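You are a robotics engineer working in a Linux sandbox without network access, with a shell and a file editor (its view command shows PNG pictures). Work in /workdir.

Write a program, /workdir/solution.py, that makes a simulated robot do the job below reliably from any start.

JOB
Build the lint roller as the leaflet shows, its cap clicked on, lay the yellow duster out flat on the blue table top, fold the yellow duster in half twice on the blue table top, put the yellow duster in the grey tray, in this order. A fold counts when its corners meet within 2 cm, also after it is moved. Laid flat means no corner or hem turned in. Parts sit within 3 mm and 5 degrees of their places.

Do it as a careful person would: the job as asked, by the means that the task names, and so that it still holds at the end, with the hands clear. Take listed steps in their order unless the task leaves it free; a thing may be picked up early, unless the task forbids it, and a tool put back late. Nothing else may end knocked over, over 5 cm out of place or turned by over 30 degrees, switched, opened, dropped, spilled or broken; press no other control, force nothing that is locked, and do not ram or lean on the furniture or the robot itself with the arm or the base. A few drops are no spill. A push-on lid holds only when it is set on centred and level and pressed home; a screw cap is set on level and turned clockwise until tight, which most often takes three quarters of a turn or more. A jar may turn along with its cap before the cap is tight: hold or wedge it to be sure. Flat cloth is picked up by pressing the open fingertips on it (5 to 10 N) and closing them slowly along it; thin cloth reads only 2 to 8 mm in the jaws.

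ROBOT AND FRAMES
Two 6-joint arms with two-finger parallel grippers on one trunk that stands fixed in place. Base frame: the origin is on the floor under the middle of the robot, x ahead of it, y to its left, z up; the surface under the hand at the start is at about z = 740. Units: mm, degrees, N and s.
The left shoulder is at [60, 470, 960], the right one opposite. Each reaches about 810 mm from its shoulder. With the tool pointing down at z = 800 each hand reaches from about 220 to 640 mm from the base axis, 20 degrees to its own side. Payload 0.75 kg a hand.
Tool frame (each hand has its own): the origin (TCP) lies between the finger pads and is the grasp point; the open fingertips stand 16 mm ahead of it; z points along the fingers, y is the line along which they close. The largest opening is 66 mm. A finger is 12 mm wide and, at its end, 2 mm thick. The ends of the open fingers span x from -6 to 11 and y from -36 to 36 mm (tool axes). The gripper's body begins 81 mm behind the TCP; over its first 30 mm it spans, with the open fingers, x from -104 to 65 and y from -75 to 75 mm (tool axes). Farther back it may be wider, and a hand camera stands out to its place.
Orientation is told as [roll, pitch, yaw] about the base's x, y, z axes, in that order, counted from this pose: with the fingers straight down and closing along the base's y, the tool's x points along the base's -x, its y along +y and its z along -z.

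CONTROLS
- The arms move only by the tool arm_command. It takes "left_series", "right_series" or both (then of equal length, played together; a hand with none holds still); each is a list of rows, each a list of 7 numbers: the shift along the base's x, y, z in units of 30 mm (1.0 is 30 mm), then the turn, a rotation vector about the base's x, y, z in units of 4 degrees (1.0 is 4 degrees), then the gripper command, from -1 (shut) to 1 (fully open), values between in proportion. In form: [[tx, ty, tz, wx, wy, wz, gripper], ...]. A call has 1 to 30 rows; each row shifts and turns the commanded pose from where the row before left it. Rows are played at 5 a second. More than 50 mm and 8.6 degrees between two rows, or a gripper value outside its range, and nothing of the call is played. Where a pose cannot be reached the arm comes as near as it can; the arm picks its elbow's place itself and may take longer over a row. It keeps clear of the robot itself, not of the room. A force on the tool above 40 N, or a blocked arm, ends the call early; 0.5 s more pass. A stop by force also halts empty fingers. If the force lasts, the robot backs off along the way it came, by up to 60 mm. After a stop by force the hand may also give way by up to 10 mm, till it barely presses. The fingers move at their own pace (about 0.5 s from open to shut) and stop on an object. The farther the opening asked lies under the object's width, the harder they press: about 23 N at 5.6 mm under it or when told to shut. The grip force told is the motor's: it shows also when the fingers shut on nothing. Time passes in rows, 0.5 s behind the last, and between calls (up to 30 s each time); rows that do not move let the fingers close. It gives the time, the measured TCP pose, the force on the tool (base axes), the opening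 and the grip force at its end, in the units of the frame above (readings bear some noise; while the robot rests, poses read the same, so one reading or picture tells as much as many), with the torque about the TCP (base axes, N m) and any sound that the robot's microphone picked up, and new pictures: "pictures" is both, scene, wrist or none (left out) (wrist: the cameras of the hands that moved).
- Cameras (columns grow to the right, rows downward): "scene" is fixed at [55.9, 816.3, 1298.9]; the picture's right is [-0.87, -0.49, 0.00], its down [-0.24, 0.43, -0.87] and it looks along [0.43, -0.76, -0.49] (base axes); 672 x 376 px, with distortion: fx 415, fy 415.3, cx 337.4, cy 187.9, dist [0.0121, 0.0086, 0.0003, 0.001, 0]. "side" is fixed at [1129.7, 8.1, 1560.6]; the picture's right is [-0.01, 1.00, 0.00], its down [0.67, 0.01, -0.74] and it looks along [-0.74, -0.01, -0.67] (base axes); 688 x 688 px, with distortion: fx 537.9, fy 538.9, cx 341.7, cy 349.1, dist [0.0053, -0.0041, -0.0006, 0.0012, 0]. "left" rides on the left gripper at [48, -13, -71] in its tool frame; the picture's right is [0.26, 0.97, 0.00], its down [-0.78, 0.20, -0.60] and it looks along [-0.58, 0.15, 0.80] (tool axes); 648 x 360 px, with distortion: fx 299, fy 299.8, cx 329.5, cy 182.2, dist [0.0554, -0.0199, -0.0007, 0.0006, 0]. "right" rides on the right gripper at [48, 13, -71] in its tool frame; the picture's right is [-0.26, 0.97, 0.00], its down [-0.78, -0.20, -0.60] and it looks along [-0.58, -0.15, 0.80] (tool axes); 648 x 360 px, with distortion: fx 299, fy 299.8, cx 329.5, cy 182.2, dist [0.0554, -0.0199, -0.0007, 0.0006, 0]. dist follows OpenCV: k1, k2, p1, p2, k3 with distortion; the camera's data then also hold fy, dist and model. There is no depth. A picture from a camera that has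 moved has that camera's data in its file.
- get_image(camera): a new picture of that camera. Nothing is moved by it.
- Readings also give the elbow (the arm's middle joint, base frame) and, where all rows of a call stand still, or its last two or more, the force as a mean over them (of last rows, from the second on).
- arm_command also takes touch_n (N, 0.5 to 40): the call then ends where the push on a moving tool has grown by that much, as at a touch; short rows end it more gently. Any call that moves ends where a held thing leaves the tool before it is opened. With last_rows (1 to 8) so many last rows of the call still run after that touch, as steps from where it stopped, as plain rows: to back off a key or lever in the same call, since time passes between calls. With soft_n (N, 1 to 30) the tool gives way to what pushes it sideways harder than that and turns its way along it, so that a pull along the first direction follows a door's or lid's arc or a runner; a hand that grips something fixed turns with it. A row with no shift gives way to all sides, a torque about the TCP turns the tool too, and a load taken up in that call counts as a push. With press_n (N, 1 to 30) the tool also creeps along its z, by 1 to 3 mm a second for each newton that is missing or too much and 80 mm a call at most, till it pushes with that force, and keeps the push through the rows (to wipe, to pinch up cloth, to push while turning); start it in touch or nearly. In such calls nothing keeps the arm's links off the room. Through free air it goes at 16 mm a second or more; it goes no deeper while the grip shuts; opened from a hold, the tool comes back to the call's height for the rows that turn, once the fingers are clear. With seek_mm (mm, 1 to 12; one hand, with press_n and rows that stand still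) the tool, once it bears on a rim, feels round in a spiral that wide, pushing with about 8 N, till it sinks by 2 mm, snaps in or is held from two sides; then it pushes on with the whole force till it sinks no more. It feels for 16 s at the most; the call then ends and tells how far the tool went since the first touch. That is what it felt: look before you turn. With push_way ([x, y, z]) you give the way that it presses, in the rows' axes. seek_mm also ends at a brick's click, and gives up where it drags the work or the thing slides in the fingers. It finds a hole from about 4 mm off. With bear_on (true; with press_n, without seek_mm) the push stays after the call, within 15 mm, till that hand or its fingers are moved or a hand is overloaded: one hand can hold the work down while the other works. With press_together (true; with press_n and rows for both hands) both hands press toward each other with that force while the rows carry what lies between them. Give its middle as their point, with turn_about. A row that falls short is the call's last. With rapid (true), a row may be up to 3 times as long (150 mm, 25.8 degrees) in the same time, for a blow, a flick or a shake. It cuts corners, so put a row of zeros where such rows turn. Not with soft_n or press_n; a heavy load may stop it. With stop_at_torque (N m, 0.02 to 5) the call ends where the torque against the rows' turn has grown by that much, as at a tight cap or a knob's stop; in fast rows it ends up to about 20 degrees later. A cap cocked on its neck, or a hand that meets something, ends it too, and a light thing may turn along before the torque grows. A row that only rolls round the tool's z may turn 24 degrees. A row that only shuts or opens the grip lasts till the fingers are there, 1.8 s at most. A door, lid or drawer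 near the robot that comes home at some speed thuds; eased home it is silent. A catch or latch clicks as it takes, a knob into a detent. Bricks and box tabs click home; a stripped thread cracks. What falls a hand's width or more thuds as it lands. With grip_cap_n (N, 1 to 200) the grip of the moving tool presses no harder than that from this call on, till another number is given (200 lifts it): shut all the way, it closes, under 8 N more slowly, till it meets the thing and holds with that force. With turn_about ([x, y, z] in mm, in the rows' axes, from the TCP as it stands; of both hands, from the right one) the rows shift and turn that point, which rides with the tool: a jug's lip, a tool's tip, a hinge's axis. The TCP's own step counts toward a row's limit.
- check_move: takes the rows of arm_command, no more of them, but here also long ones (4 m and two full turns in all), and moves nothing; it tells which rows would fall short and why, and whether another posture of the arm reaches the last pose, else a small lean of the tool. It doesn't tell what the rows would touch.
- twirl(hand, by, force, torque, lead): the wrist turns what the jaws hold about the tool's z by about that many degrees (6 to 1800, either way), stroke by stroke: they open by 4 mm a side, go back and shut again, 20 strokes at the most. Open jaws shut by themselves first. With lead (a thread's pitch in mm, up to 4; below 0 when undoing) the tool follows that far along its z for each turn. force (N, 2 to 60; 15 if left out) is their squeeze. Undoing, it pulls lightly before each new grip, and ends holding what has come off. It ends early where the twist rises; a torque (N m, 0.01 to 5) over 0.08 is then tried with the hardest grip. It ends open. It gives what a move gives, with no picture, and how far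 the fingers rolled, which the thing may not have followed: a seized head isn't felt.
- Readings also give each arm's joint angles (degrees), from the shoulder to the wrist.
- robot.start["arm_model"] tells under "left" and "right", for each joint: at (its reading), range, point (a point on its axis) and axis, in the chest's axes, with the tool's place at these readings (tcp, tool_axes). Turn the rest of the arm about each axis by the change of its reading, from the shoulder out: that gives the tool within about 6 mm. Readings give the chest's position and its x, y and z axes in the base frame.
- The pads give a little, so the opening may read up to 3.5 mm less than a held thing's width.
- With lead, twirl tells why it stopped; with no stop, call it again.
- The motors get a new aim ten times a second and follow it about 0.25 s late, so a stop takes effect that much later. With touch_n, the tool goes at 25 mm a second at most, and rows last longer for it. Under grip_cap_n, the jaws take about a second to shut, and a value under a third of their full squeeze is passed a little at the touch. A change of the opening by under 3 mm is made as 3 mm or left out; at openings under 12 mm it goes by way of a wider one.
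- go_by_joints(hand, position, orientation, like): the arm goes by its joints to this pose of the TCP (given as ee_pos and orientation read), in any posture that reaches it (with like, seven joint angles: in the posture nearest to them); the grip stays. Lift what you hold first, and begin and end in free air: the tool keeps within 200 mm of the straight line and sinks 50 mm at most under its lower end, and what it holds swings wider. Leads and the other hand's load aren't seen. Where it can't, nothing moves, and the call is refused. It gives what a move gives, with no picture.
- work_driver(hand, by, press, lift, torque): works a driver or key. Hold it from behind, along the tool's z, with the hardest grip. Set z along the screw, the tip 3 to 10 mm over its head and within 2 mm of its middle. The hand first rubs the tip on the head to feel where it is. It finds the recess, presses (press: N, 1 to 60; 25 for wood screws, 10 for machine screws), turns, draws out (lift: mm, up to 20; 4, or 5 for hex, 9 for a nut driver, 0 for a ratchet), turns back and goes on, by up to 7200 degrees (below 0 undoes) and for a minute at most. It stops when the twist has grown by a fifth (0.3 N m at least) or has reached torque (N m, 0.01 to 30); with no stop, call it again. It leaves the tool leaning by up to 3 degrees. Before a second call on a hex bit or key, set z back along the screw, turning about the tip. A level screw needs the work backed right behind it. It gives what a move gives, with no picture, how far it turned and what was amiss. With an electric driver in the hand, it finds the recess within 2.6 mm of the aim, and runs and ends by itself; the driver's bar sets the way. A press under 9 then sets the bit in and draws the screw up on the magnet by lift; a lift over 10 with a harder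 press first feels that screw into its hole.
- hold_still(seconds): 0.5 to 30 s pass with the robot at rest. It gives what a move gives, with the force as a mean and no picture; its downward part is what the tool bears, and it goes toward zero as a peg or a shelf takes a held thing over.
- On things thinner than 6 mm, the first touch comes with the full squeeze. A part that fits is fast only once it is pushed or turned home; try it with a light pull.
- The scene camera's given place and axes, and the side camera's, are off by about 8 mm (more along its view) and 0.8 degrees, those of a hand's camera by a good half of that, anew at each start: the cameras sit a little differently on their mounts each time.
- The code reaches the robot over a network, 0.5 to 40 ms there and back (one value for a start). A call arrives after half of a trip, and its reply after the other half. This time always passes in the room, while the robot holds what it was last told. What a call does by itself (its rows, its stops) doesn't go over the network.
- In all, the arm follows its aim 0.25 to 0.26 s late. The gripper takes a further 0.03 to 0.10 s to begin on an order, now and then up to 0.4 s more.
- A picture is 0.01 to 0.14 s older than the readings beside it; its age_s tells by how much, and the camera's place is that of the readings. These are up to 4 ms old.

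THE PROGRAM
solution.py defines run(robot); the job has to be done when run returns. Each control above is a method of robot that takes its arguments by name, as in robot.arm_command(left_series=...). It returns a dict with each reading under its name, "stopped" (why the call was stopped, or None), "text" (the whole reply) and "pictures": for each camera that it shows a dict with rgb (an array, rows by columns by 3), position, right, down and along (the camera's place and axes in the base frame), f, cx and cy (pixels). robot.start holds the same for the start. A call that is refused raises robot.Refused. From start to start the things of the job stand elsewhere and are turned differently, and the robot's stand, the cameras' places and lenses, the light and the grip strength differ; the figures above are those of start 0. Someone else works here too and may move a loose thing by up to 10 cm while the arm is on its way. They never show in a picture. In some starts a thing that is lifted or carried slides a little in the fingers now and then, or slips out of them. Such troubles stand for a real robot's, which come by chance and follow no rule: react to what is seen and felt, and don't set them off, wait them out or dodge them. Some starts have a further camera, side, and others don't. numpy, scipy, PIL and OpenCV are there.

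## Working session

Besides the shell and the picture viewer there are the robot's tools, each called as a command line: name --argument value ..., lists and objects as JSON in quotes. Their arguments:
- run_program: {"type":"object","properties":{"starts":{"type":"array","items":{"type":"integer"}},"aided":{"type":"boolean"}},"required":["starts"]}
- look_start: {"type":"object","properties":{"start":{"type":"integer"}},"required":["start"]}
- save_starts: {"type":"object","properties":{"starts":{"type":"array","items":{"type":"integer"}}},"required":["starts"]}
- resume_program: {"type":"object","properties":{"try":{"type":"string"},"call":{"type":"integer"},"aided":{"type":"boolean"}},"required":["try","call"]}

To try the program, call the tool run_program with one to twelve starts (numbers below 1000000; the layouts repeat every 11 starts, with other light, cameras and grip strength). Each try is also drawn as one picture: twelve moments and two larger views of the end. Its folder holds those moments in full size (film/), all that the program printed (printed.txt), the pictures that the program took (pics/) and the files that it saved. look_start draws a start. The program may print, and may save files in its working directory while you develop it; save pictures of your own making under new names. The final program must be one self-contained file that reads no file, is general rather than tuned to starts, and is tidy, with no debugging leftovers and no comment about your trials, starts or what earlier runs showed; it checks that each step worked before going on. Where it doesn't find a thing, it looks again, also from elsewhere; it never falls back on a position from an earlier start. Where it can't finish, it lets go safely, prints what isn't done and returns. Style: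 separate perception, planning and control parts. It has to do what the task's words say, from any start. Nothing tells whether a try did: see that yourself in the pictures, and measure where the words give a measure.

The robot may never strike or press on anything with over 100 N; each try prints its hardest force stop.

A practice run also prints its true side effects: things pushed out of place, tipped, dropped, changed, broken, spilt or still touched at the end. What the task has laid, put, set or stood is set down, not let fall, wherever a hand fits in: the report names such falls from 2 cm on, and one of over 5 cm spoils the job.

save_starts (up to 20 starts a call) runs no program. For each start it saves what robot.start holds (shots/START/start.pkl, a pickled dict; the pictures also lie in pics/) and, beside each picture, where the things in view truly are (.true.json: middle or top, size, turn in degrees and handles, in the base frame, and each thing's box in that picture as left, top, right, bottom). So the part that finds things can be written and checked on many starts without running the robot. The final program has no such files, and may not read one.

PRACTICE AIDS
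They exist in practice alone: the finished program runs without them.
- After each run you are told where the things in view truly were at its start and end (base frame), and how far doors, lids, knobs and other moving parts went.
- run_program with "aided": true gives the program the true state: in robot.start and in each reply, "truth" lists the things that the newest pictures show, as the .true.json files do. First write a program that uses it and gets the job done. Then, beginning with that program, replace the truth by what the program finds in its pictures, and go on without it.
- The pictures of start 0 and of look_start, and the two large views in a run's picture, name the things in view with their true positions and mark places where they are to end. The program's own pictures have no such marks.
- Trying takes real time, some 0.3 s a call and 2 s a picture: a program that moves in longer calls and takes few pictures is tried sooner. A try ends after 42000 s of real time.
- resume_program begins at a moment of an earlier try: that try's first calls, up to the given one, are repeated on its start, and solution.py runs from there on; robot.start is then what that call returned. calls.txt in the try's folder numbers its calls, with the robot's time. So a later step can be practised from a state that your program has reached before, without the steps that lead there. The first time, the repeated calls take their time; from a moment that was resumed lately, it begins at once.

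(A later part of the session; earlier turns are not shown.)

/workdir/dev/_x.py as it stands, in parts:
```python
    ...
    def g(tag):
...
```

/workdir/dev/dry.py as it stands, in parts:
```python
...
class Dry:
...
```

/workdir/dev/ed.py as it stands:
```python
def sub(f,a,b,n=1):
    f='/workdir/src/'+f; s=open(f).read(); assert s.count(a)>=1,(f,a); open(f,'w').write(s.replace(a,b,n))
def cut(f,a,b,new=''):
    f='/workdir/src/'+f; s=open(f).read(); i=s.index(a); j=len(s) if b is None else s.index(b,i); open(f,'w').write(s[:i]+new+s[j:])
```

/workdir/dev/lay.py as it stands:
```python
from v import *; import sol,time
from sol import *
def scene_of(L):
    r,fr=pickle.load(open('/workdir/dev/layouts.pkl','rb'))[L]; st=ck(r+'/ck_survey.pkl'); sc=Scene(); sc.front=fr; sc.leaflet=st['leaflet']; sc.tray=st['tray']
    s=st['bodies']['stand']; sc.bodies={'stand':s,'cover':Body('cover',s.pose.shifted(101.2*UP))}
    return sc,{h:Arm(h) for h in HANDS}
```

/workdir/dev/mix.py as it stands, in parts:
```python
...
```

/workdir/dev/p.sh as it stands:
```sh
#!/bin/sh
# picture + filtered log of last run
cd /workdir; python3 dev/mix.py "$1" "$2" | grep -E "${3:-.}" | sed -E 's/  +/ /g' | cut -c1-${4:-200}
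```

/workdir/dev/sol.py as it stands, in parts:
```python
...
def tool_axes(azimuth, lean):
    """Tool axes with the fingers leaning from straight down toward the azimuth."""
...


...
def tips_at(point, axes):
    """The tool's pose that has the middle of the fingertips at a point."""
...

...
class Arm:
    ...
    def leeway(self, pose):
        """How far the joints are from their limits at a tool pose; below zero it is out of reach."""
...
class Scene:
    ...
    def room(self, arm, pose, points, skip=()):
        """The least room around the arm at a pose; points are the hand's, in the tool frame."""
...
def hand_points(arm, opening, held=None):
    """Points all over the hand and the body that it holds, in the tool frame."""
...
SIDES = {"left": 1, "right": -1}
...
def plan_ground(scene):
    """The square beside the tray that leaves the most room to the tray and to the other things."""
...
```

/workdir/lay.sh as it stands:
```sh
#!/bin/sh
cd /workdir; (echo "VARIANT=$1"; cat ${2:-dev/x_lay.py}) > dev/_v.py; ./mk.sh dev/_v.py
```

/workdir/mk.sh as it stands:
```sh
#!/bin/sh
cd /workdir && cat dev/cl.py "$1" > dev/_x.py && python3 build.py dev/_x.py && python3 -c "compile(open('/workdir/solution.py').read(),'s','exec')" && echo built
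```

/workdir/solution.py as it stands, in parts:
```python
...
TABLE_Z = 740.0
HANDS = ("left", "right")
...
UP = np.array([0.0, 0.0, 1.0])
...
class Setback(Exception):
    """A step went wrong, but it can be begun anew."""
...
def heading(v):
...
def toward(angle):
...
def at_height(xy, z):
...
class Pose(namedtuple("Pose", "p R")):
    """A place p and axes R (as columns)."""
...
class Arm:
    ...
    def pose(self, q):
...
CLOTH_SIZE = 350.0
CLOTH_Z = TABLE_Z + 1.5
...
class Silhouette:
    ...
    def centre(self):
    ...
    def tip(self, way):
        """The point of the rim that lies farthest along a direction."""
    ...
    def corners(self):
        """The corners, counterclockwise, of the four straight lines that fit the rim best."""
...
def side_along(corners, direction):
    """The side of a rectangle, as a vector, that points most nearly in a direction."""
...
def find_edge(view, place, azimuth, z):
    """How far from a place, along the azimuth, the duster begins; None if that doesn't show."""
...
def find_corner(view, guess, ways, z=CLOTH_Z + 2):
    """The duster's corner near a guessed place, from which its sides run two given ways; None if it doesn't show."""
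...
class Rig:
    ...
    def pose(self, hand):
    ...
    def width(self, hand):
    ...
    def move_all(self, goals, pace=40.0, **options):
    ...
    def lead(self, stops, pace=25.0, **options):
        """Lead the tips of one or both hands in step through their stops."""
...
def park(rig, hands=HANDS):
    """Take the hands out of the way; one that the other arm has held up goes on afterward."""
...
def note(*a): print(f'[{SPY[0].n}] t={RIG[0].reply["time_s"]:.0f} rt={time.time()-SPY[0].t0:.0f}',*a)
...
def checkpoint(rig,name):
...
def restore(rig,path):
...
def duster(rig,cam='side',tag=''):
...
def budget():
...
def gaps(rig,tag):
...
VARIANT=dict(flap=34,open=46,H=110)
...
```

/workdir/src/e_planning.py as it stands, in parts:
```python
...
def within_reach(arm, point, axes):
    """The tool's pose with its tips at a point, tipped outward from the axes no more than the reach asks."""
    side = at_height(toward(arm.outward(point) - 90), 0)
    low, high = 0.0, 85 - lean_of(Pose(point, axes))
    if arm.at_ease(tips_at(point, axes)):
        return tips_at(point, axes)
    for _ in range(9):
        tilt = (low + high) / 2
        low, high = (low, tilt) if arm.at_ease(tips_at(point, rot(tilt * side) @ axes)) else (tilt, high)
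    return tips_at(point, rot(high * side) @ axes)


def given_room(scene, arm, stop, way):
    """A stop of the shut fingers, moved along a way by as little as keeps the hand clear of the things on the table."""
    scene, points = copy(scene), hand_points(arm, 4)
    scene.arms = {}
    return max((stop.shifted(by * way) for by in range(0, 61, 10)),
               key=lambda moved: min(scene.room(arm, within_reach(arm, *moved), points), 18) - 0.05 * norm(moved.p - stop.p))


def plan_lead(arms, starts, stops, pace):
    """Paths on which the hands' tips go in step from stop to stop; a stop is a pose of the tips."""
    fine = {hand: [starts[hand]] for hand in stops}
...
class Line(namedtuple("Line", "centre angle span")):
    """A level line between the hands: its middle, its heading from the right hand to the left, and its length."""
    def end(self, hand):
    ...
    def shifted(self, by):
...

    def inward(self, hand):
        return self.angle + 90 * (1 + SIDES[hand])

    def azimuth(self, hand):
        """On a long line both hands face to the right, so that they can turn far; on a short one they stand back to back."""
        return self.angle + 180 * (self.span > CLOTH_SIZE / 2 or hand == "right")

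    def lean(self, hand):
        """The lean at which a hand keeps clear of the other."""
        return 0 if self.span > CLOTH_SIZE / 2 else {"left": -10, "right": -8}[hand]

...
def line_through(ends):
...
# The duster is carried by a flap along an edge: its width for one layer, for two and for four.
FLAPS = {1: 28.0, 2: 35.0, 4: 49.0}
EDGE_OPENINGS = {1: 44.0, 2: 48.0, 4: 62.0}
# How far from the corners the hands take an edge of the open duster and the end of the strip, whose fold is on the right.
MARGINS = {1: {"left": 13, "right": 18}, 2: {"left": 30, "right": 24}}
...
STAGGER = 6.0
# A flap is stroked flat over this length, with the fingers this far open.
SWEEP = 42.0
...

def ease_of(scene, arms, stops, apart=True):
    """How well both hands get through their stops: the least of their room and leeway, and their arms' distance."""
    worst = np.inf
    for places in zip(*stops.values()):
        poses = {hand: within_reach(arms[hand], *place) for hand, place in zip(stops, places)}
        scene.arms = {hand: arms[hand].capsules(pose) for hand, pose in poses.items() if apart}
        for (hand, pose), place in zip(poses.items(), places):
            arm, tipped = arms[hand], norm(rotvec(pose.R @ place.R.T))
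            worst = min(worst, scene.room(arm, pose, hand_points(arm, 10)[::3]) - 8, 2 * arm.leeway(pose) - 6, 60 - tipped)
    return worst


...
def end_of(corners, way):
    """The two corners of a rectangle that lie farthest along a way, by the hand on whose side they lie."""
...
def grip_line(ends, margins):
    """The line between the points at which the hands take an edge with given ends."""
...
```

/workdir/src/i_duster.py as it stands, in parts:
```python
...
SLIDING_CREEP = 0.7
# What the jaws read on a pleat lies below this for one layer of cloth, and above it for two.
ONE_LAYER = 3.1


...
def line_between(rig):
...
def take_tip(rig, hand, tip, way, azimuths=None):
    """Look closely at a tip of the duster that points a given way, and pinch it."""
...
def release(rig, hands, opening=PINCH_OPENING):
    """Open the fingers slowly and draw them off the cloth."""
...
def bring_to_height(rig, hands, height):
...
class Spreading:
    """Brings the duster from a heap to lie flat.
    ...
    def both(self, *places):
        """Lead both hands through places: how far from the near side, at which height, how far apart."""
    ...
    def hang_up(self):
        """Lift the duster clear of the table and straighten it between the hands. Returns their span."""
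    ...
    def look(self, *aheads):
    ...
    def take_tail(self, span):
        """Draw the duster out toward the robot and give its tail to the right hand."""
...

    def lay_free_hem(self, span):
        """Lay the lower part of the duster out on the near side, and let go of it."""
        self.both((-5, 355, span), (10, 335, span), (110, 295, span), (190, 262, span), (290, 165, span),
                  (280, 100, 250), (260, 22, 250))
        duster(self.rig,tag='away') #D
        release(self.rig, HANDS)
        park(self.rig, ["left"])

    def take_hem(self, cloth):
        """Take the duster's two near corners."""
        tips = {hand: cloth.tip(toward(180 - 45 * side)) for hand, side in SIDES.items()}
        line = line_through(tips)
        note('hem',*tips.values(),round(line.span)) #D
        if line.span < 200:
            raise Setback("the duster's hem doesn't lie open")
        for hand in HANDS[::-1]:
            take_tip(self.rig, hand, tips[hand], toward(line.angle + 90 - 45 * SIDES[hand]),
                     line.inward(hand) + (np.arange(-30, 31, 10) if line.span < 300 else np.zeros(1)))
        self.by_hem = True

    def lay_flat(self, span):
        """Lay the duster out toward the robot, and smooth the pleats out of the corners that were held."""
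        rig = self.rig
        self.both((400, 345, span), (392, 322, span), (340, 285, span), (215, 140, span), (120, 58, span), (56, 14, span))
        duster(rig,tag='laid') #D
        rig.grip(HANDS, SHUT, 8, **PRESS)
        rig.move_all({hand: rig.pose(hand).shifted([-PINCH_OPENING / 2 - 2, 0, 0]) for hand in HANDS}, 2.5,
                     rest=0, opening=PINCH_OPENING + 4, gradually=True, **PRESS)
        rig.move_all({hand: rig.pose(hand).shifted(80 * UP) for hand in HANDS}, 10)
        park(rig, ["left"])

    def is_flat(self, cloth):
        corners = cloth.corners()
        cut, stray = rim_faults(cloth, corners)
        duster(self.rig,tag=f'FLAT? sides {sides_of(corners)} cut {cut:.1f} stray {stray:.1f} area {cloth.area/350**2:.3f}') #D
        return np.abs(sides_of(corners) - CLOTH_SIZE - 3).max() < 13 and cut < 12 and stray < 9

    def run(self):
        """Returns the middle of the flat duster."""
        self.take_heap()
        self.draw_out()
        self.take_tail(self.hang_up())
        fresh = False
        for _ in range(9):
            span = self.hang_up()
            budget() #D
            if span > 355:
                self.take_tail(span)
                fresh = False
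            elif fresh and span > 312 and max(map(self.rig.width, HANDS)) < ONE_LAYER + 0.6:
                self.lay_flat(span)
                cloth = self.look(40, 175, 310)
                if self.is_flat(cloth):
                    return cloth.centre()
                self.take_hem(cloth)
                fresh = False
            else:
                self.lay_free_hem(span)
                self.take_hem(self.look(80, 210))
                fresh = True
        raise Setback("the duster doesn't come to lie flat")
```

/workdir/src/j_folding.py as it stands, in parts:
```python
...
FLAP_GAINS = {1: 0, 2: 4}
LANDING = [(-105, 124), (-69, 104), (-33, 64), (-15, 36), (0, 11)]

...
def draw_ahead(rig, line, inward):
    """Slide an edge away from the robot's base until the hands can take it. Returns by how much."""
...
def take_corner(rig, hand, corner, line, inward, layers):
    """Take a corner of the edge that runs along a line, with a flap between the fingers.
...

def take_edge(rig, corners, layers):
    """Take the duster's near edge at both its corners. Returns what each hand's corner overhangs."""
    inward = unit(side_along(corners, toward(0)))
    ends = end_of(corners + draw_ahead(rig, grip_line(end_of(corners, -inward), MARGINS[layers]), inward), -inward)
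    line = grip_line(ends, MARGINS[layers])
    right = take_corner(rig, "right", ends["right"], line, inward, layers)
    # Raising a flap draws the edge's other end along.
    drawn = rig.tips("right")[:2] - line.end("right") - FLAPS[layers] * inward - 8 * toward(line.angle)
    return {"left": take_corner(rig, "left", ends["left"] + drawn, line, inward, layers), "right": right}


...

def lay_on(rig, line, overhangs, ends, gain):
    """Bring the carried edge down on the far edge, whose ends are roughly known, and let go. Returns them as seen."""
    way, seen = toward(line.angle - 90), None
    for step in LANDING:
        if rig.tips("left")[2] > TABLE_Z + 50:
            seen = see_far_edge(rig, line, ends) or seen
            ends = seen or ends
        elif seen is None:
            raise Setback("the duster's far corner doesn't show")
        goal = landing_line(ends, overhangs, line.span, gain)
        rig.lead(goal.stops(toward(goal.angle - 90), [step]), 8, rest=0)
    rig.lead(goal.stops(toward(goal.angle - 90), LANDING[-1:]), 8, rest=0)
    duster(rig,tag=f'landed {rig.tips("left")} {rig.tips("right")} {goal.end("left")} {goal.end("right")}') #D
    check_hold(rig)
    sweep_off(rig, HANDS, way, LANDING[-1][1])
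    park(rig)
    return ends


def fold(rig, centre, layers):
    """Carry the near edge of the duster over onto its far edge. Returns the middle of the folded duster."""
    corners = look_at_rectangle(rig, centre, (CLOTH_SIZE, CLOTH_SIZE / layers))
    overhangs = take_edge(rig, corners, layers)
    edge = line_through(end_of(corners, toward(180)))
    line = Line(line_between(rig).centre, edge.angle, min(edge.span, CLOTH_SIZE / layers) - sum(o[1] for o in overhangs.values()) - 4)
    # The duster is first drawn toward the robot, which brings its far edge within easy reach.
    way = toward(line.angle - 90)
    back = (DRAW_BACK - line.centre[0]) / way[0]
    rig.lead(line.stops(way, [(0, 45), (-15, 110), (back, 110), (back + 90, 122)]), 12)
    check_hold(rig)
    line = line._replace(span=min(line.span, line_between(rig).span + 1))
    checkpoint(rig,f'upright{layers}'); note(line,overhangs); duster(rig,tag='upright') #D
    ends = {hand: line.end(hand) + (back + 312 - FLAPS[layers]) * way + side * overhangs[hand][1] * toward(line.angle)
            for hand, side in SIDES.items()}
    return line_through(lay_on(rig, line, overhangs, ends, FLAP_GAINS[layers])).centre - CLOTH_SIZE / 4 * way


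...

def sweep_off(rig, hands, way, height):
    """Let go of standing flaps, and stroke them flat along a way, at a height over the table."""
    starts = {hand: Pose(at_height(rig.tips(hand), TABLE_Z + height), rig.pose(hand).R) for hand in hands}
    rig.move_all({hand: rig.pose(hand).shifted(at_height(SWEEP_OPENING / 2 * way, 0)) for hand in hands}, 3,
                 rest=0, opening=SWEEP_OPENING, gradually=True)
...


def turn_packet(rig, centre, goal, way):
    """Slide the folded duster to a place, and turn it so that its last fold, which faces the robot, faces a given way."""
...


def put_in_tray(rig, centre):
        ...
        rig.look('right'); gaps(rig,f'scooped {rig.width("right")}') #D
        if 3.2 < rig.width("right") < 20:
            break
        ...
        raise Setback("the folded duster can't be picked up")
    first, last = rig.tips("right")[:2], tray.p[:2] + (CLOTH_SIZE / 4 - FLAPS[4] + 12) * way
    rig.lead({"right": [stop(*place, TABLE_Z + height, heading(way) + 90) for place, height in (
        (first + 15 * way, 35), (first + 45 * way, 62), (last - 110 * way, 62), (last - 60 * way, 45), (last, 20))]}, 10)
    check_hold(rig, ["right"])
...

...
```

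resume_program --try "101_start58" --call 944 --aided true

```text
start 58: the program ran to its end; ended at 1468 s after 38 calls; force stops 0; side effects: none; picture: runs/102_start58/film.png
truly, at the start (base frame, mm): roller drum middle [322.0, 168.0, 784.0], turned -48.0 degrees; bearing ring middle [306.0, 338.0, 746.0], turned -147.0 degrees; fresh lint roll middle [402.0, 222.0, 790.0], turned 15.0 degrees; roller cover middle [610.0, 371.0, 802.0], turned -35.0 degrees; roller end cap middle [212.0, 192.0, 749.0], turned 137.0 degrees; yellow duster middle [517.0, -117.0, 762.0], its own corners [[605.0, -31.0, 768.0], [506.0, -91.0, 741.0], [398.0, -151.0, 741.0], [585.0, -128.0, 768.0]], 20% lying open; blue table top top [560.0, -45.0, 740.0], turned -90.0 degrees; tray top [390.0, -390.0, 744.0], turned -90.0 degrees; lint roller handle middle [490.0, 225.0, 849.0], turned -90.0 degrees
truly, at the end (base frame, mm): roller cover middle [488.0, 224.0, 903.0], turned 15.0 degrees; yellow duster middle [390.0, -382.0, 749.0], its own corners [[305.0, -304.0, 749.0], [325.0, -291.0, 746.0], [315.0, -290.0, 748.0], [306.0, -289.0, 749.0]], 26% lying open; blue table top top [560.0, -45.0, 740.0], turned -90.0 degrees; tray top [390.0, -390.0, 744.0], turned -90.0 degrees; grey tray middle [390.0, -390.0, 755.0], turned -90.0 degrees; lint roller handle middle [489.0, 225.0, 849.0], turned -90.0 degrees
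```

```bash
cd /workdir; dev/p.sh right:-1/,side:1/ 5 '=REL|level|L ' 215
```

```text
[931] level right 3.7:-38 3.0:37 3.5:3
[932] =REL pressed [[-4, -1, 5], [11, 0, -2], [-7, 4, 1]] max 18.0
[940] =REL scooped 9.2 [[-5, -5, 5], [10, 2, -2], [-8, 1, 1]] max 18.0
[940] L 283.76995816605506
[942] =REL 15,35 [[-5, -6, 4], [10, 2, -2], [-9, 2, 1]] max 19.0
[944] =REL 45,110 [[-5, -8, 3], [10, 1, -2], [-9, 2, 1]] max 19.0
[946] =REL 130,110 [[-5, -8, 2], [11, 0, -1], [-8, 2, 1]] max 19.0
[948] =REL -110,110 [[-6, -11, 9], [11, 0, 0], [-8, 2, 0]] max 20.0
[950] =REL -60,65.0 [[-10, -10, -5], [10, 0, -3], [-9, 0, 4]] max 22.0
[952] =REL -0.1,20 [[-10, -15, 1], [10, -1, -2], [-9, 0, 1]] max 24.0
[956] =REL end [[-10, -14, 1], [10, -1, -2], [-9, 1, 1]] max 24.0
```

View /workdir/view/m.png

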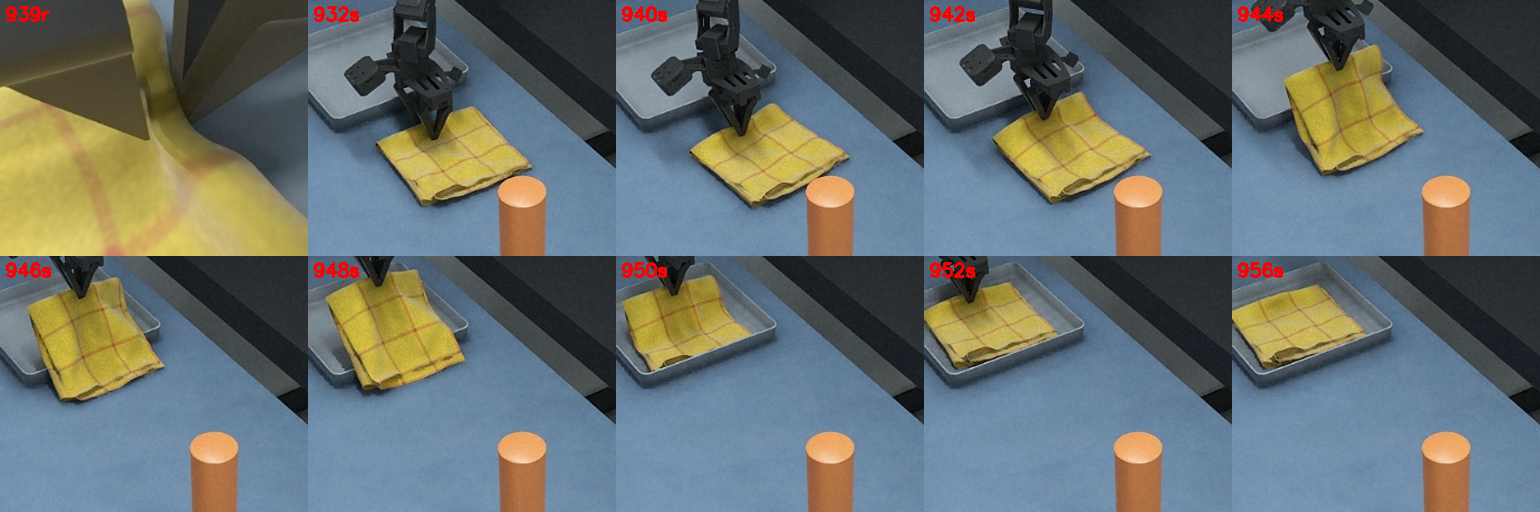

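```bash
cd /workdir; ./lay.sh "dict(flap=28,open=42,path=[(12,25),(40,47),(130,47),(-110,44),(-60,36),(-25,26),(-0.1,18)])" dev/x_t1.py
```

```text
built
```

resume_program --try "101_start58" --call 944 --aided true

```text
start 58: the program ran to its end; ended at 1464 s after 38 calls; force stops 0; side effects: none; picture: runs/103_start58/film.png
truly, at the start (base frame, mm): roller drum middle [322.0, 168.0, 784.0], turned -48.0 degrees; bearing ring middle [306.0, 338.0, 746.0], turned -147.0 degrees; fresh lint roll middle [402.0, 222.0, 790.0], turned 15.0 degrees; roller cover middle [610.0, 371.0, 802.0], turned -35.0 degrees; roller end cap middle [212.0, 192.0, 749.0], turned 137.0 degrees; yellow duster middle [517.0, -117.0, 762.0], its own corners [[605.0, -31.0, 768.0], [506.0, -91.0, 741.0], [398.0, -151.0, 741.0], [585.0, -128.0, 768.0]], 20% lying open; blue table top top [560.0, -45.0, 740.0], turned -90.0 degrees; tray top [390.0, -390.0, 744.0], turned -90.0 degrees; lint roller handle middle [490.0, 225.0, 849.0], turned -90.0 degrees
truly, at the end (base frame, mm): roller cover middle [488.0, 224.0, 903.0], turned 15.0 degrees; yellow duster middle [392.0, -395.0, 748.0], its own corners [[308.0, -313.0, 750.0], [324.0, -306.0, 746.0], [315.0, -306.0, 747.0], [307.0, -304.0, 748.0]], 26% lying open; blue table top top [560.0, -45.0, 740.0], turned -90.0 degrees; tray top [390.0, -390.0, 744.0], turned -90.0 degrees; grey tray middle [390.0, -390.0, 755.0], turned -90.0 degrees; lint roller handle middle [489.0, 225.0, 849.0], turned -90.0 degrees
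```

```bash
cd /workdir; dev/p.sh right:-1/,side:2/ 5 '=REL|level|L ' 215
```

```text
[929] level right 3.6:-9
[930] =REL pressed [[-4, -1, 5], [11, -1, -2], [-7, 3, 1]] max 18.0
[938] =REL scooped 3.6 [[-4, -5, 5], [10, 0, -2], [-8, 3, 1]] max 18.0
[938] L 281.97144214917756
[940] =REL 12,25 [[-4, -5, 4], [11, 0, -2], [-7, 3, 1]] max 18.0
[942] =REL 40,47 [[-5, -4, 4], [10, 1, -2], [-7, 3, 1]] max 17.0
[944] =REL 130,47 [[-5, -4, 5], [11, 0, -2], [-7, 4, 1]] max 18.0
[946] =REL -110,44 [[-6, -5, 4], [11, 1, 0], [-7, 3, 0]] max 18.0
[948] =REL -60,36 [[-5, -2, 2], [9, 0, -1], [-7, 2, 6]] max 16.0
[950] =REL -25,26 [[-7, -7, 3], [9, 1, -1], [-8, 2, 1]] max 18.0
[952] =REL -0.1,18 [[-7, -7, 2], [9, 0, -2], [-8, 1, 1]] max 17.0
[956] =REL end [[-7, -7, 3], [9, 0, -1], [-8, 2, 1]] max 17.0
```

View /workdir/view/m.png

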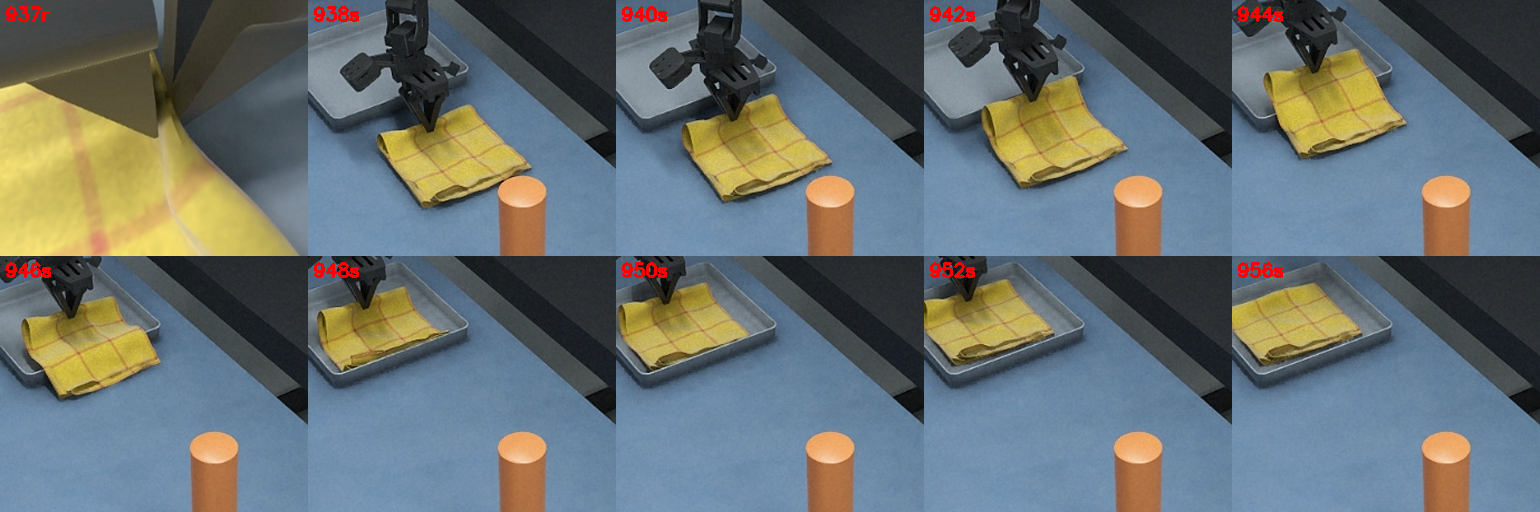

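```bash
cd /workdir; ls -d runs/*_start* | sed 's/.*\///; s/_.*//' | uniq -c | awk '$1>3'; for r in $(ls -d runs/0[5-6]*_start* | grep -v start58 | tail -14); do echo "$(basename $r): $(grep -E "\] .* (hem |taut|FLAT\?)" $r/out.txt | sed -E 's/.* hem \[ *([0-9]+)[^]]*\] \[ *([0-9]+)[^]]*\] ([0-9]+).*/H\3(\1,\2)/; s/.* taut ([0-9]+).*/t\1/; s/.*FLAT.*cut ([0-9]+).* stray ([0-9]+).*/F\1,\2/' | tr '\n' ' ')"; done; sed -n '/^def plan_ground/,/^class Line/p' src/e_planning.py
```

```text
      4 007
     12 016
      8 017
      4 018
      4 019
     12 023
     12 036
def plan_ground(scene):
    """The square beside the tray that leaves the most room to the tray and to the other things."""
    near, first = max(scene.front + 20, 226), scene.tray.p[1] + (TRAY_SIZE + CLOTH_SIZE) / 2
    square = box_points((near, near + CLOTH_SIZE), (-CLOTH_SIZE / 2, CLOTH_SIZE / 2), (CLOTH_Z, CLOTH_Z))

    def crowding(gap):
        others = scene.distance(square + [0, first + gap, 0], ["tray"]).min()
        return (40 - gap) ** 2 + (40 - np.clip(others, 0, 40)) ** 2

    return Ground(near, first + min(range(12, 39, 2), key=crowding))


class Line(namedtuple("Line", "centre angle span")):
```

```bash
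cd /workdir; for r in $(ls -d runs/036_start* runs/023_start*); do echo "$(basename $r): $(grep -E "(hem \[|taut|FLAT\?)" $r/out.txt | sed -E 's/.* hem \[ *([0-9]+)[^]]*\] \[ *([0-9]+)[^]]*\] ([0-9]+).*/H\3(\1,\2)/; s/.* taut ([0-9]+).*/t\1/; s/.*FLAT.*cut ([0-9]+).* stray ([0-9]+).*/F\1,\2/' | tr '\n' ' ')"; done; cd dev; cat > dry6.py <<'E'
from dry import *
import sys
sol.note=lambda *a:None
for L in range(11):
    d=Dry(L); g=plan_ground(d.scene); sc=copy(d.scene); sc.arms={}
    print('L',L,'front',round(sc.front),'near',round(g.near),'mid',round(g.middle),end=' ')
    for h,s in SIDES.items():
        a=d.arms[h]; o=[]
        for x in (200,215,230,250):
            p=tips_at(np.array([x,g.middle+160*s,750.]),tool_axes(-90*s,0)); o.append(f'{x}:{sc.room(a,p,hand_points(a,26)):.0f}/{a.leeway(p):.0f}')
        print(h,' '.join(o),end=' ')
    print()
E
python3 dry6.py
```

```text
023_start40: 
023_start41: t371 t284 H282(260,310) t280 H302(258,336) t308 H348(284,298) t335 H349(320,298) t337 F5,4 
023_start42: t374 t280 H253(264,246) t238 H288(276,272) t267 H324(320,286) t317 H334(264,270) t331 H340(252,270) t327 H352(266,300) t323 H360(278,274) t335 H352(320,312) t322 H348(262,270) t370 t288 H309(292,270) t296 H336(254,266) t327 H337(282,258) t332 H355(320,294) t322 H338(266,260) t321 H351(254,282) t319 H344(268,258) t328 H338(274,280) t326 H353(276,254) t260 t373 t250 H284(264,232) t266 H311(272,250) t311 H350(318,284) t336 H349(338,308) t341 F11,20 H350(262,226) 
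023_start43: t341 t287 H268(382,252) t327 H334(414,376) t369 t248 H310(400,414) t263 H309(370,392) t278 H318(380,416) t296 H324(414,414) t291 H340(394,396) t299 H322(412,404) t347 t232 H294(294,246) t275 H316(266,280) 
023_start44: t365 t286 H352(256,252) t373 t292 H344(250,250) 
023_start45: t361 t257 H295(356,284) t289 H255(316,294) t247 H248(316,304) t224 H286(302,318) t247 H272(304,294) t323 H324(308,300)   [769] hang_up/tauten/play stop: stopped in row 1 (left hand): the held thing left the tool; the commanded pose is now the measured one | sound: None   File "solution.py", line 1772, in tauten 
023_start46: t372 t235 H284(290,338) t264 H238(294,290) t213 H279(358,340) t316 t337 t175 H223(342,252) t309 H350(362,300) t303 H351(356,310) t329 H314(294,302) t346 H357(360,316) t331 H357(360,328) t323 H357(358,314) t326 H307(294,316) t340 H358(358,346) t258 t297 H291(428,410) t371 t281 H305(378,304) t293 H352(360,294) t320 H359(358,308) t336 H340(360,362) t329 F4,3 
023_start47: t372 t303 H334(290,342) t331 H344(316,298) t337 F5,3 
023_start48: t372 t257 H287(274,246) t274 H265(278,250) t239 H262(320,266) t268 H264(284,280) t252 H343(288,318) t335 H323(262,286) t308 H348(280,292) t341 H342(264,280) t307 H352(264,274) t314 t372 t253 H245(428,312) t375 t278 H267(404,362) t272 H279(404,378) t279 H360(418,408) 
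023_start49: t372 t291 H243(300,234) t271 H341(326,268) t326 H303(286,258) t337 H352(272,268) t328 H353(322,274) t328 H352(278,260) t339 H359(324,278) t328 H348(272,266) t314 H354(276,266) 
023_start50: t371 t276 H262(322,256) t247 H274(266,258) t268 H330(328,278) t309 H343(330,274) t322 F2,11 H354(226,226) t371 t284 H311(410,252) t327 t371 t340 H304(396,396) t285 H332(392,392) t297 H347(354,322) t330 H354(324,258) t332 H342(264,270) t333 H350(322,256) t335 H355(326,282) t332 H348(324,258) 
023_start51: t373 t276 H348(280,244) t338 H345(250,276) t319 H352(268,280) t373 t268 H356(246,242) t340 H350(324,290) t334 H306(276,260) t341 H357(324,278) t342 H342(266,252) t337 H355(322,278) t339 H338(270,258) t342 H355(324,278) t330 F8,5 
036_start52: t355 t242 H346(318,324) t340 F12,30 H347(258,230) t343 H354(380,344) t334 F4,4 t357 t235 H215(432,332) t301 H348(300,374) t337 F4,13 H362(226,220) t344 H350(370,408) t327 F4,6 
036_start53: t375 t272 H326(374,324) t317 F3,4 H350(226,236) t339 H354(368,316) t334 F24,27 H352(262,226) t331 H348(370,356) t336 F5,36 H350(226,260) t320 H348(370,424) t329 F6,14 H351(256,226) t337 H347(382,360) t371 t301 H310(450,390) t332 F8,24 H352(224,226) t326 
036_start54: t349 t276 H339(450,332) t332 F2,5 t333 t295 H290(460,474) t316 F189,77 H356(250,266) t324 
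036_start55: t281 t227 H279(414,352) t257 H343(344,320) t338 F5,7 t369 t269 H326(396,300) t318 F16,29 H351(234,212) t334 H328(414,364) t332 F5,4 H358(270,270) t327 H355(388,366) t334 F9,6 
036_start56: t370 t282 H338(416,426) t341 F24,14 H354(256,264) t341 H351(408,430) t331 F12,12 H352(292,296) t332 H353(414,434) t336 F16,9 H360(260,262) t341 H347(356,384) t333 F5,10 H356(300,306) t334 H348(416,434) t337 t330 H320(520,488) t295 H332(498,508) t288 
036_start57: t368 t301 H260(408,424) t267 H307(404,450) t288 H334(428,492) t316 F111,58 H355(268,294) t323 H271(530,490) t320 H268(496,484) t327 F69,59 H408(314,254) t370 t289 H219(426,378) t376 
036_start58: t370 t267 H287(378,352) t268 H327(370,414) t331 F8,27 H349(258,230) t341 H346(368,356) t337 F2,3 
036_start59: t369 t257 H242(386,428) t257 H244(448,458) t218 H211(448,394) t231 H266(436,450) t261 H278(450,462) t304 H267(468,428) t363 t257 H220(426,348) t374 t366 t291 H140(392,340) t370 t332 
036_start60: t374 t245 H312(494,310) t256 H298(466,470) t373 t217 H309(452,314) t373 t244 H284(480,328) t287 H278(472,464) t356 t244 H267(488,380) t375 
036_start61: t355 t264 H286(398,332) t286 H269(368,330) t250 H337(302,350) t337 F5,7 H352(224,216) t374 t283 H280(466,340) t370 t281 H306(486,332) t319 F6,6 H360(258,266) t332 H349(368,412) t331 F41,10 H290(268,230) 
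036_start62: 
036_start63: t369 t298 H347(348,324) t334 F8,6 t314 t270 H321(352,332) t287 
L 0 front 194 near 226 mid -48 left 200:-18/25 215:-3/26 230:6/26 250:6/28 right 200:-18/15 215:-3/16 230:6/16 250:6/18 
L 1 front 240 near 260 mid 0 left 200:-18/20 215:-3/20 230:6/21 250:6/22 right 200:-18/20 215:-3/20 230:6/21 250:6/22 
L 2 front 244 near 264 mid -58 left 200:-18/26 215:-3/27 230:6/28 250:6/29 right 200:-18/14 215:-3/15 230:6/15 250:6/17 
L 3 front 190 near 226 mid -56 left 200:-18/26 215:-3/27 230:6/27 250:6/28 right 200:-18/14 215:-3/15 230:6/16 250:6/17 
L 4 front 198 near 226 mid 0 left 200:-18/20 215:-3/20 230:6/21 250:6/22 right 200:-18/20 215:-3/20 230:6/21 250:6/22 
L 5 front 174 near 226 mid -28 left 200:-18/23 215:-3/23 230:6/24 250:6/25 right 200:-18/17 215:-3/17 230:6/18 250:6/20 
L 6 front 178 near 226 mid -52 left 200:-18/25 215:-3/26 230:6/27 250:6/28 right 200:-18/14 215:-3/15 230:6/16 250:6/17 
L 7 front 196 near 226 mid -152 left 200:-18/24 215:-3/23 230:6/23 250:6/21 right 200:-18/6 215:-3/7 230:6/8 250:6/9 
L 8 front 194 near 226 mid -100 left 200:-18/31 215:-3/31 230:6/30 250:6/29 right 200:-18/10 215:-3/11 230:6/12 250:6/13 
L 9 front 198 near 226 mid -104 left 200:-18/31 215:-3/30 230:6/29 250:6/28 right 200:-18/10 215:-3/10 230:6/11 250:6/13 
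L 10 front 200 near 226 mid -60 left 200:-18/26 215:-3/27 230:6/28 250:6/29 right 200:-18/14 215:-3/14 230:6/15 250:6/17 
```

```bash
cd /workdir; python3 - <<'E'
import sys; sys.path.insert(0,'dev')
from ed import *
sub('e_planning.py','FLAPS = {1: 28.0, 2: 35.0, 4: 49.0}\nEDGE_OPENINGS = {1: 44.0, 2: 48.0, 4: 62.0}','FLAPS = {1: 28.0, 2: 35.0, 4: 32.0}\nEDGE_OPENINGS = {1: 44.0, 2: 48.0, 4: 46.0}')
cut('e_planning.py','    def inward(self, hand):','    def lean(self','''    def inward(self, hand):
        return self.angle + 90 * (1 + SIDES[hand])

    def azimuth(self, hand):
        """On a long line the hands face each other; on a short one they stand back to back."""
        return self.inward(hand) + 180 * (self.span < CLOTH_SIZE / 2)

''')
sub('j_folding.py','''        (first + 15 * way, 35), (first + 45 * way, 62), (last - 110 * way, 62), (last - 60 * way, 45), (last, 20))]}, 10)''',
'''        (first + 12 * way, 25), (first + 40 * way, 49), (last - 110 * way, 46), (last - 60 * way, 37), (last, 20))]}, 10)''')
sub('j_folding.py','''    first, last = rig.tips''','''    # The less the duster is bent on its way, the less its layers shift.
    first, last = rig.tips''')
sub('j_folding.py','if 3.2 < rig.width("right") < 20:','if 2.4 < rig.width("right") < 20:')
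cut('j_folding.py','def take_edge','def lay_on','''def take_edge(rig, ends, layers):
    """Take the duster's near edge at both its ends. Returns the line that the hands hold, and what each end overhangs."""
    edge = line_through(ends)
    inward = toward(edge.angle - 90)
    shift = draw_ahead(rig, grip_line(ends, MARGINS[layers]), inward)
    line = grip_line(ends, MARGINS[layers]).shifted(shift)
    right = take_corner(rig, "right", ends["right"] + shift, line, inward, layers)
    # Raising a flap draws the edge's other end along.
    drawn = rig.tips("right")[:2] - line.end("right") - FLAPS[layers] * inward - 8 * toward(line.angle)
    left = take_corner(rig, "left", ends["left"] + shift + drawn, line, inward, layers)
    span = CLOTH_SIZE / layers - left[1] - right[1] - 4 * layers
    return Line(line_between(rig).centre, edge.angle, span), {"left": left, "right": right}


def see_far_edge(rig, line, ends):
    """Where the cameras show the ends of the edge that lies ahead of the hands, given roughly; or None."""
    way, across = toward(line.angle - 90), toward(line.angle)
    views = {hand: rig.look(hand) for hand in HANDS}
    left = find_corner(views["left"], ends["left"], (-way, -across))
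    if left is None:
        return None
    guess = ends["right"] + left - ends["left"]
    if line.span > CLOTH_SIZE / 2:
        right = find_corner(views["right"], guess, (-way, across))
    else:
        edge = find_edge(views["right"], guess - 12 * way + 35 * across, heading(-way), CLOTH_Z + 2)
        right = None if edge is None else guess - (12 + edge) * way
    note('  far corner',ends['left'],left,guess,right) #D
    return {"left": left, "right": guess if right is None else right}


''')
cut('j_folding.py','    overhangs = take_edge(rig, corners, layers)','    # The duster is first drawn','''    line, overhangs = take_edge(rig, end_of(corners, -side_along(corners, toward(0))), layers)
''')
sub('j_folding.py','def sweep_off(rig, hands, way, height):','def sweep_off(rig, way, length):')
cut('j_folding.py','def sweep_off','def turn_packet','''def sweep_off(rig, way, length):
    """Let go of the standing flaps, and stroke them flat over a length along a way."""
    starts = {hand: Pose(at_height(rig.tips(hand), TABLE_Z + SWEEP_HEIGHT), rig.pose(hand).R) for hand in HANDS}
    rig.move_all({hand: rig.pose(hand).shifted(at_height(SWEEP_OPENING / 2 * way, 0)) for hand in HANDS}, 3,
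                 rest=0, opening=SWEEP_OPENING, gradually=True)
    [rig.look(h) for h in HANDS]; duster(rig,tag=f'opened {[rig.tips(h) for h in HANDS]}') #D
    for ahead in SWEEP_OPENING / 2 + np.linspace(0, length, 4)[1:]:
        rig.lead({hand: [starts[hand].shifted(at_height(ahead * way, 0))] for hand in HANDS}, 4, rest=0)
    duster(rig,tag=f'swept {[rig.tips(h) for h in HANDS]}') #D
    rig.move_all({hand: rig.pose(hand).shifted(60 * UP) for hand in HANDS}, 10, rest=0)


''')
sub('j_folding.py','sweep_off(rig, HANDS, way, LANDING[-1][1])','sweep_off(rig, way, 36)')
sub('j_folding.py','(0, 11)]','(0, SWEEP_HEIGHT)]')
cut('e_planning.py','# A flap is stroked flat','\n\ndef ease_of','''# A flap is stroked flat at this height over the table, with the fingers this far open.
SWEEP_HEIGHT = 11.0
SWEEP_OPENING = 26.0
''')
cut('i_duster.py','    def lay_free_hem','    def is_flat','''    def lay_free_hem(self, span):
        """Lay the lower part of the duster out on the near side, and let go of it."""
        self.both((35, 380, span), (30, 320, span), (85, 275, span), (250, 165, span), (230, 100, 250), (215, 22, 250))
        duster(self.rig,tag='away') #D
        release(self.rig, HANDS)
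        park(self.rig, ["left"])

    def near_tips(self, cloth):
        tips = {hand: cloth.tip(toward(180 - 45 * side)) for hand, side in SIDES.items()}
        note('hem',*tips.values(),round(line_through(tips).span)) #D
        if line_through(tips).span < 200:
            raise Setback("the duster's hem doesn't lie open")
        return tips

    def take_hem(self, tips):
        """Pinch the duster's two near corners."""
        line = line_through(tips)
        for hand in HANDS[::-1]:
            take_tip(self.rig, hand, tips[hand], toward(line.angle + 90 - 45 * SIDES[hand]),
                     line.inward(hand) + (np.arange(-30, 31, 10) if line.span < 300 else np.zeros(1)))
        self.by_hem = True

    def lay_flat(self, tips):
        """Take the near hem by its very edge, lift the duster, and lay it out toward the robot."""
        rig = self.rig
        span = take_edge(rig, tips, 1)[0].span
        self.by_hem = True
        bring_to_height(rig, HANDS, 140)
        self.both(*[(ahead, height, span) for ahead, height in (
            (150, 280), (150, 400), (385, 368), (395, 336), (385, 315), (335, 275), (215, 135), (120, 58), (42, SWEEP_HEIGHT))])
        duster(rig,tag='laid') #D
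        sweep_off(rig, toward(180), 30)
        park(rig, ["left"])

''')
cut('i_duster.py','        fresh = False\n        for _ in range(9):','        raise Setback("the duster doesn\'t come','''        for _ in range(9):
            span = self.hang_up()
            budget() #D
            if span > 355:
                self.take_tail(span)
                continue
            self.lay_free_hem(span)
            tips = self.near_tips(self.look(80, 210))
            if abs(line_through(tips).span - CLOTH_SIZE) < 13:
                self.lay_flat(tips)
                cloth = self.look(40, 175, 310)
                if self.is_flat(cloth):
                    return cloth.centre()
                tips = self.near_tips(cloth)
            self.take_hem(tips)
''')
sub('i_duster.py','''# What the jaws read on a pleat lies below this for one layer of cloth, and above it for two.
ONE_LAYER = 3.1
''','')
E
cat > dev/x_f1.py <<'E'
def main(rig,spy):
    V=dict(ck='036_start58/ck_flat',n=2); V.update(VARIANT)
    restore(rig,f'/workdir/runs/{V["ck"]}.pkl'); s=Spreading(rig)
    tips=s.near_tips(s.look(80,210))
    for _ in range(V['n']):
        s.take_hem(tips); s.lay_free_hem(s.hang_up()); tips=s.near_tips(s.look(80,210))
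        s.lay_flat(tips); cloth=s.look(40,175,310); note('=FLAT',s.is_flat(cloth)); tips=s.near_tips(cloth)
    checkpoint(rig,'flat'); fold(rig,cloth.centre(),1); gaps(rig,'=FOLD1')
E
./lay.sh "dict(n=1)" dev/x_f1.py; python3 -m pyflakes solution.py | head
```

```text
built
python3.13: No module named pyflakes
```

resume_program --try "036_start58" --call 703 --aided true

```text
start 58: the program ran to its end; ended at 1262 s after 129 calls; force stops 0; side effects: none; picture: runs/104_start58/film.png
truly, at the start (base frame, mm): roller drum middle [322.0, 168.0, 784.0], turned -48.0 degrees; bearing ring middle [306.0, 338.0, 746.0], turned -147.0 degrees; fresh lint roll middle [402.0, 222.0, 790.0], turned 15.0 degrees; roller cover middle [610.0, 371.0, 802.0], turned -35.0 degrees; roller end cap middle [212.0, 192.0, 749.0], turned 137.0 degrees; yellow duster middle [517.0, -117.0, 762.0], its own corners [[605.0, -31.0, 768.0], [506.0, -91.0, 741.0], [398.0, -151.0, 741.0], [585.0, -128.0, 768.0]], 20% lying open; blue table top top [560.0, -45.0, 740.0], turned -90.0 degrees; tray top [390.0, -390.0, 744.0], turned -90.0 degrees; lint roller handle middle [490.0, 225.0, 849.0], turned -90.0 degrees
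truly, at the end (base frame, mm): roller cover middle [488.0, 224.0, 903.0], turned 15.0 degrees; yellow duster middle [392.0, -51.0, 742.0], its own corners [[260.0, 128.0, 741.0], [275.0, -214.0, 741.0], [561.0, -226.0, 744.0], [564.0, 126.0, 741.0]], 90% lying open; blue table top top [560.0, -45.0, 740.0], turned -90.0 degrees; tray top [390.0, -390.0, 744.0], turned -90.0 degrees; lint roller handle middle [489.0, 225.0, 849.0], turned -90.0 degrees; grey tray middle [390.0, -390.0, 755.0], turned -90.0 degrees
```

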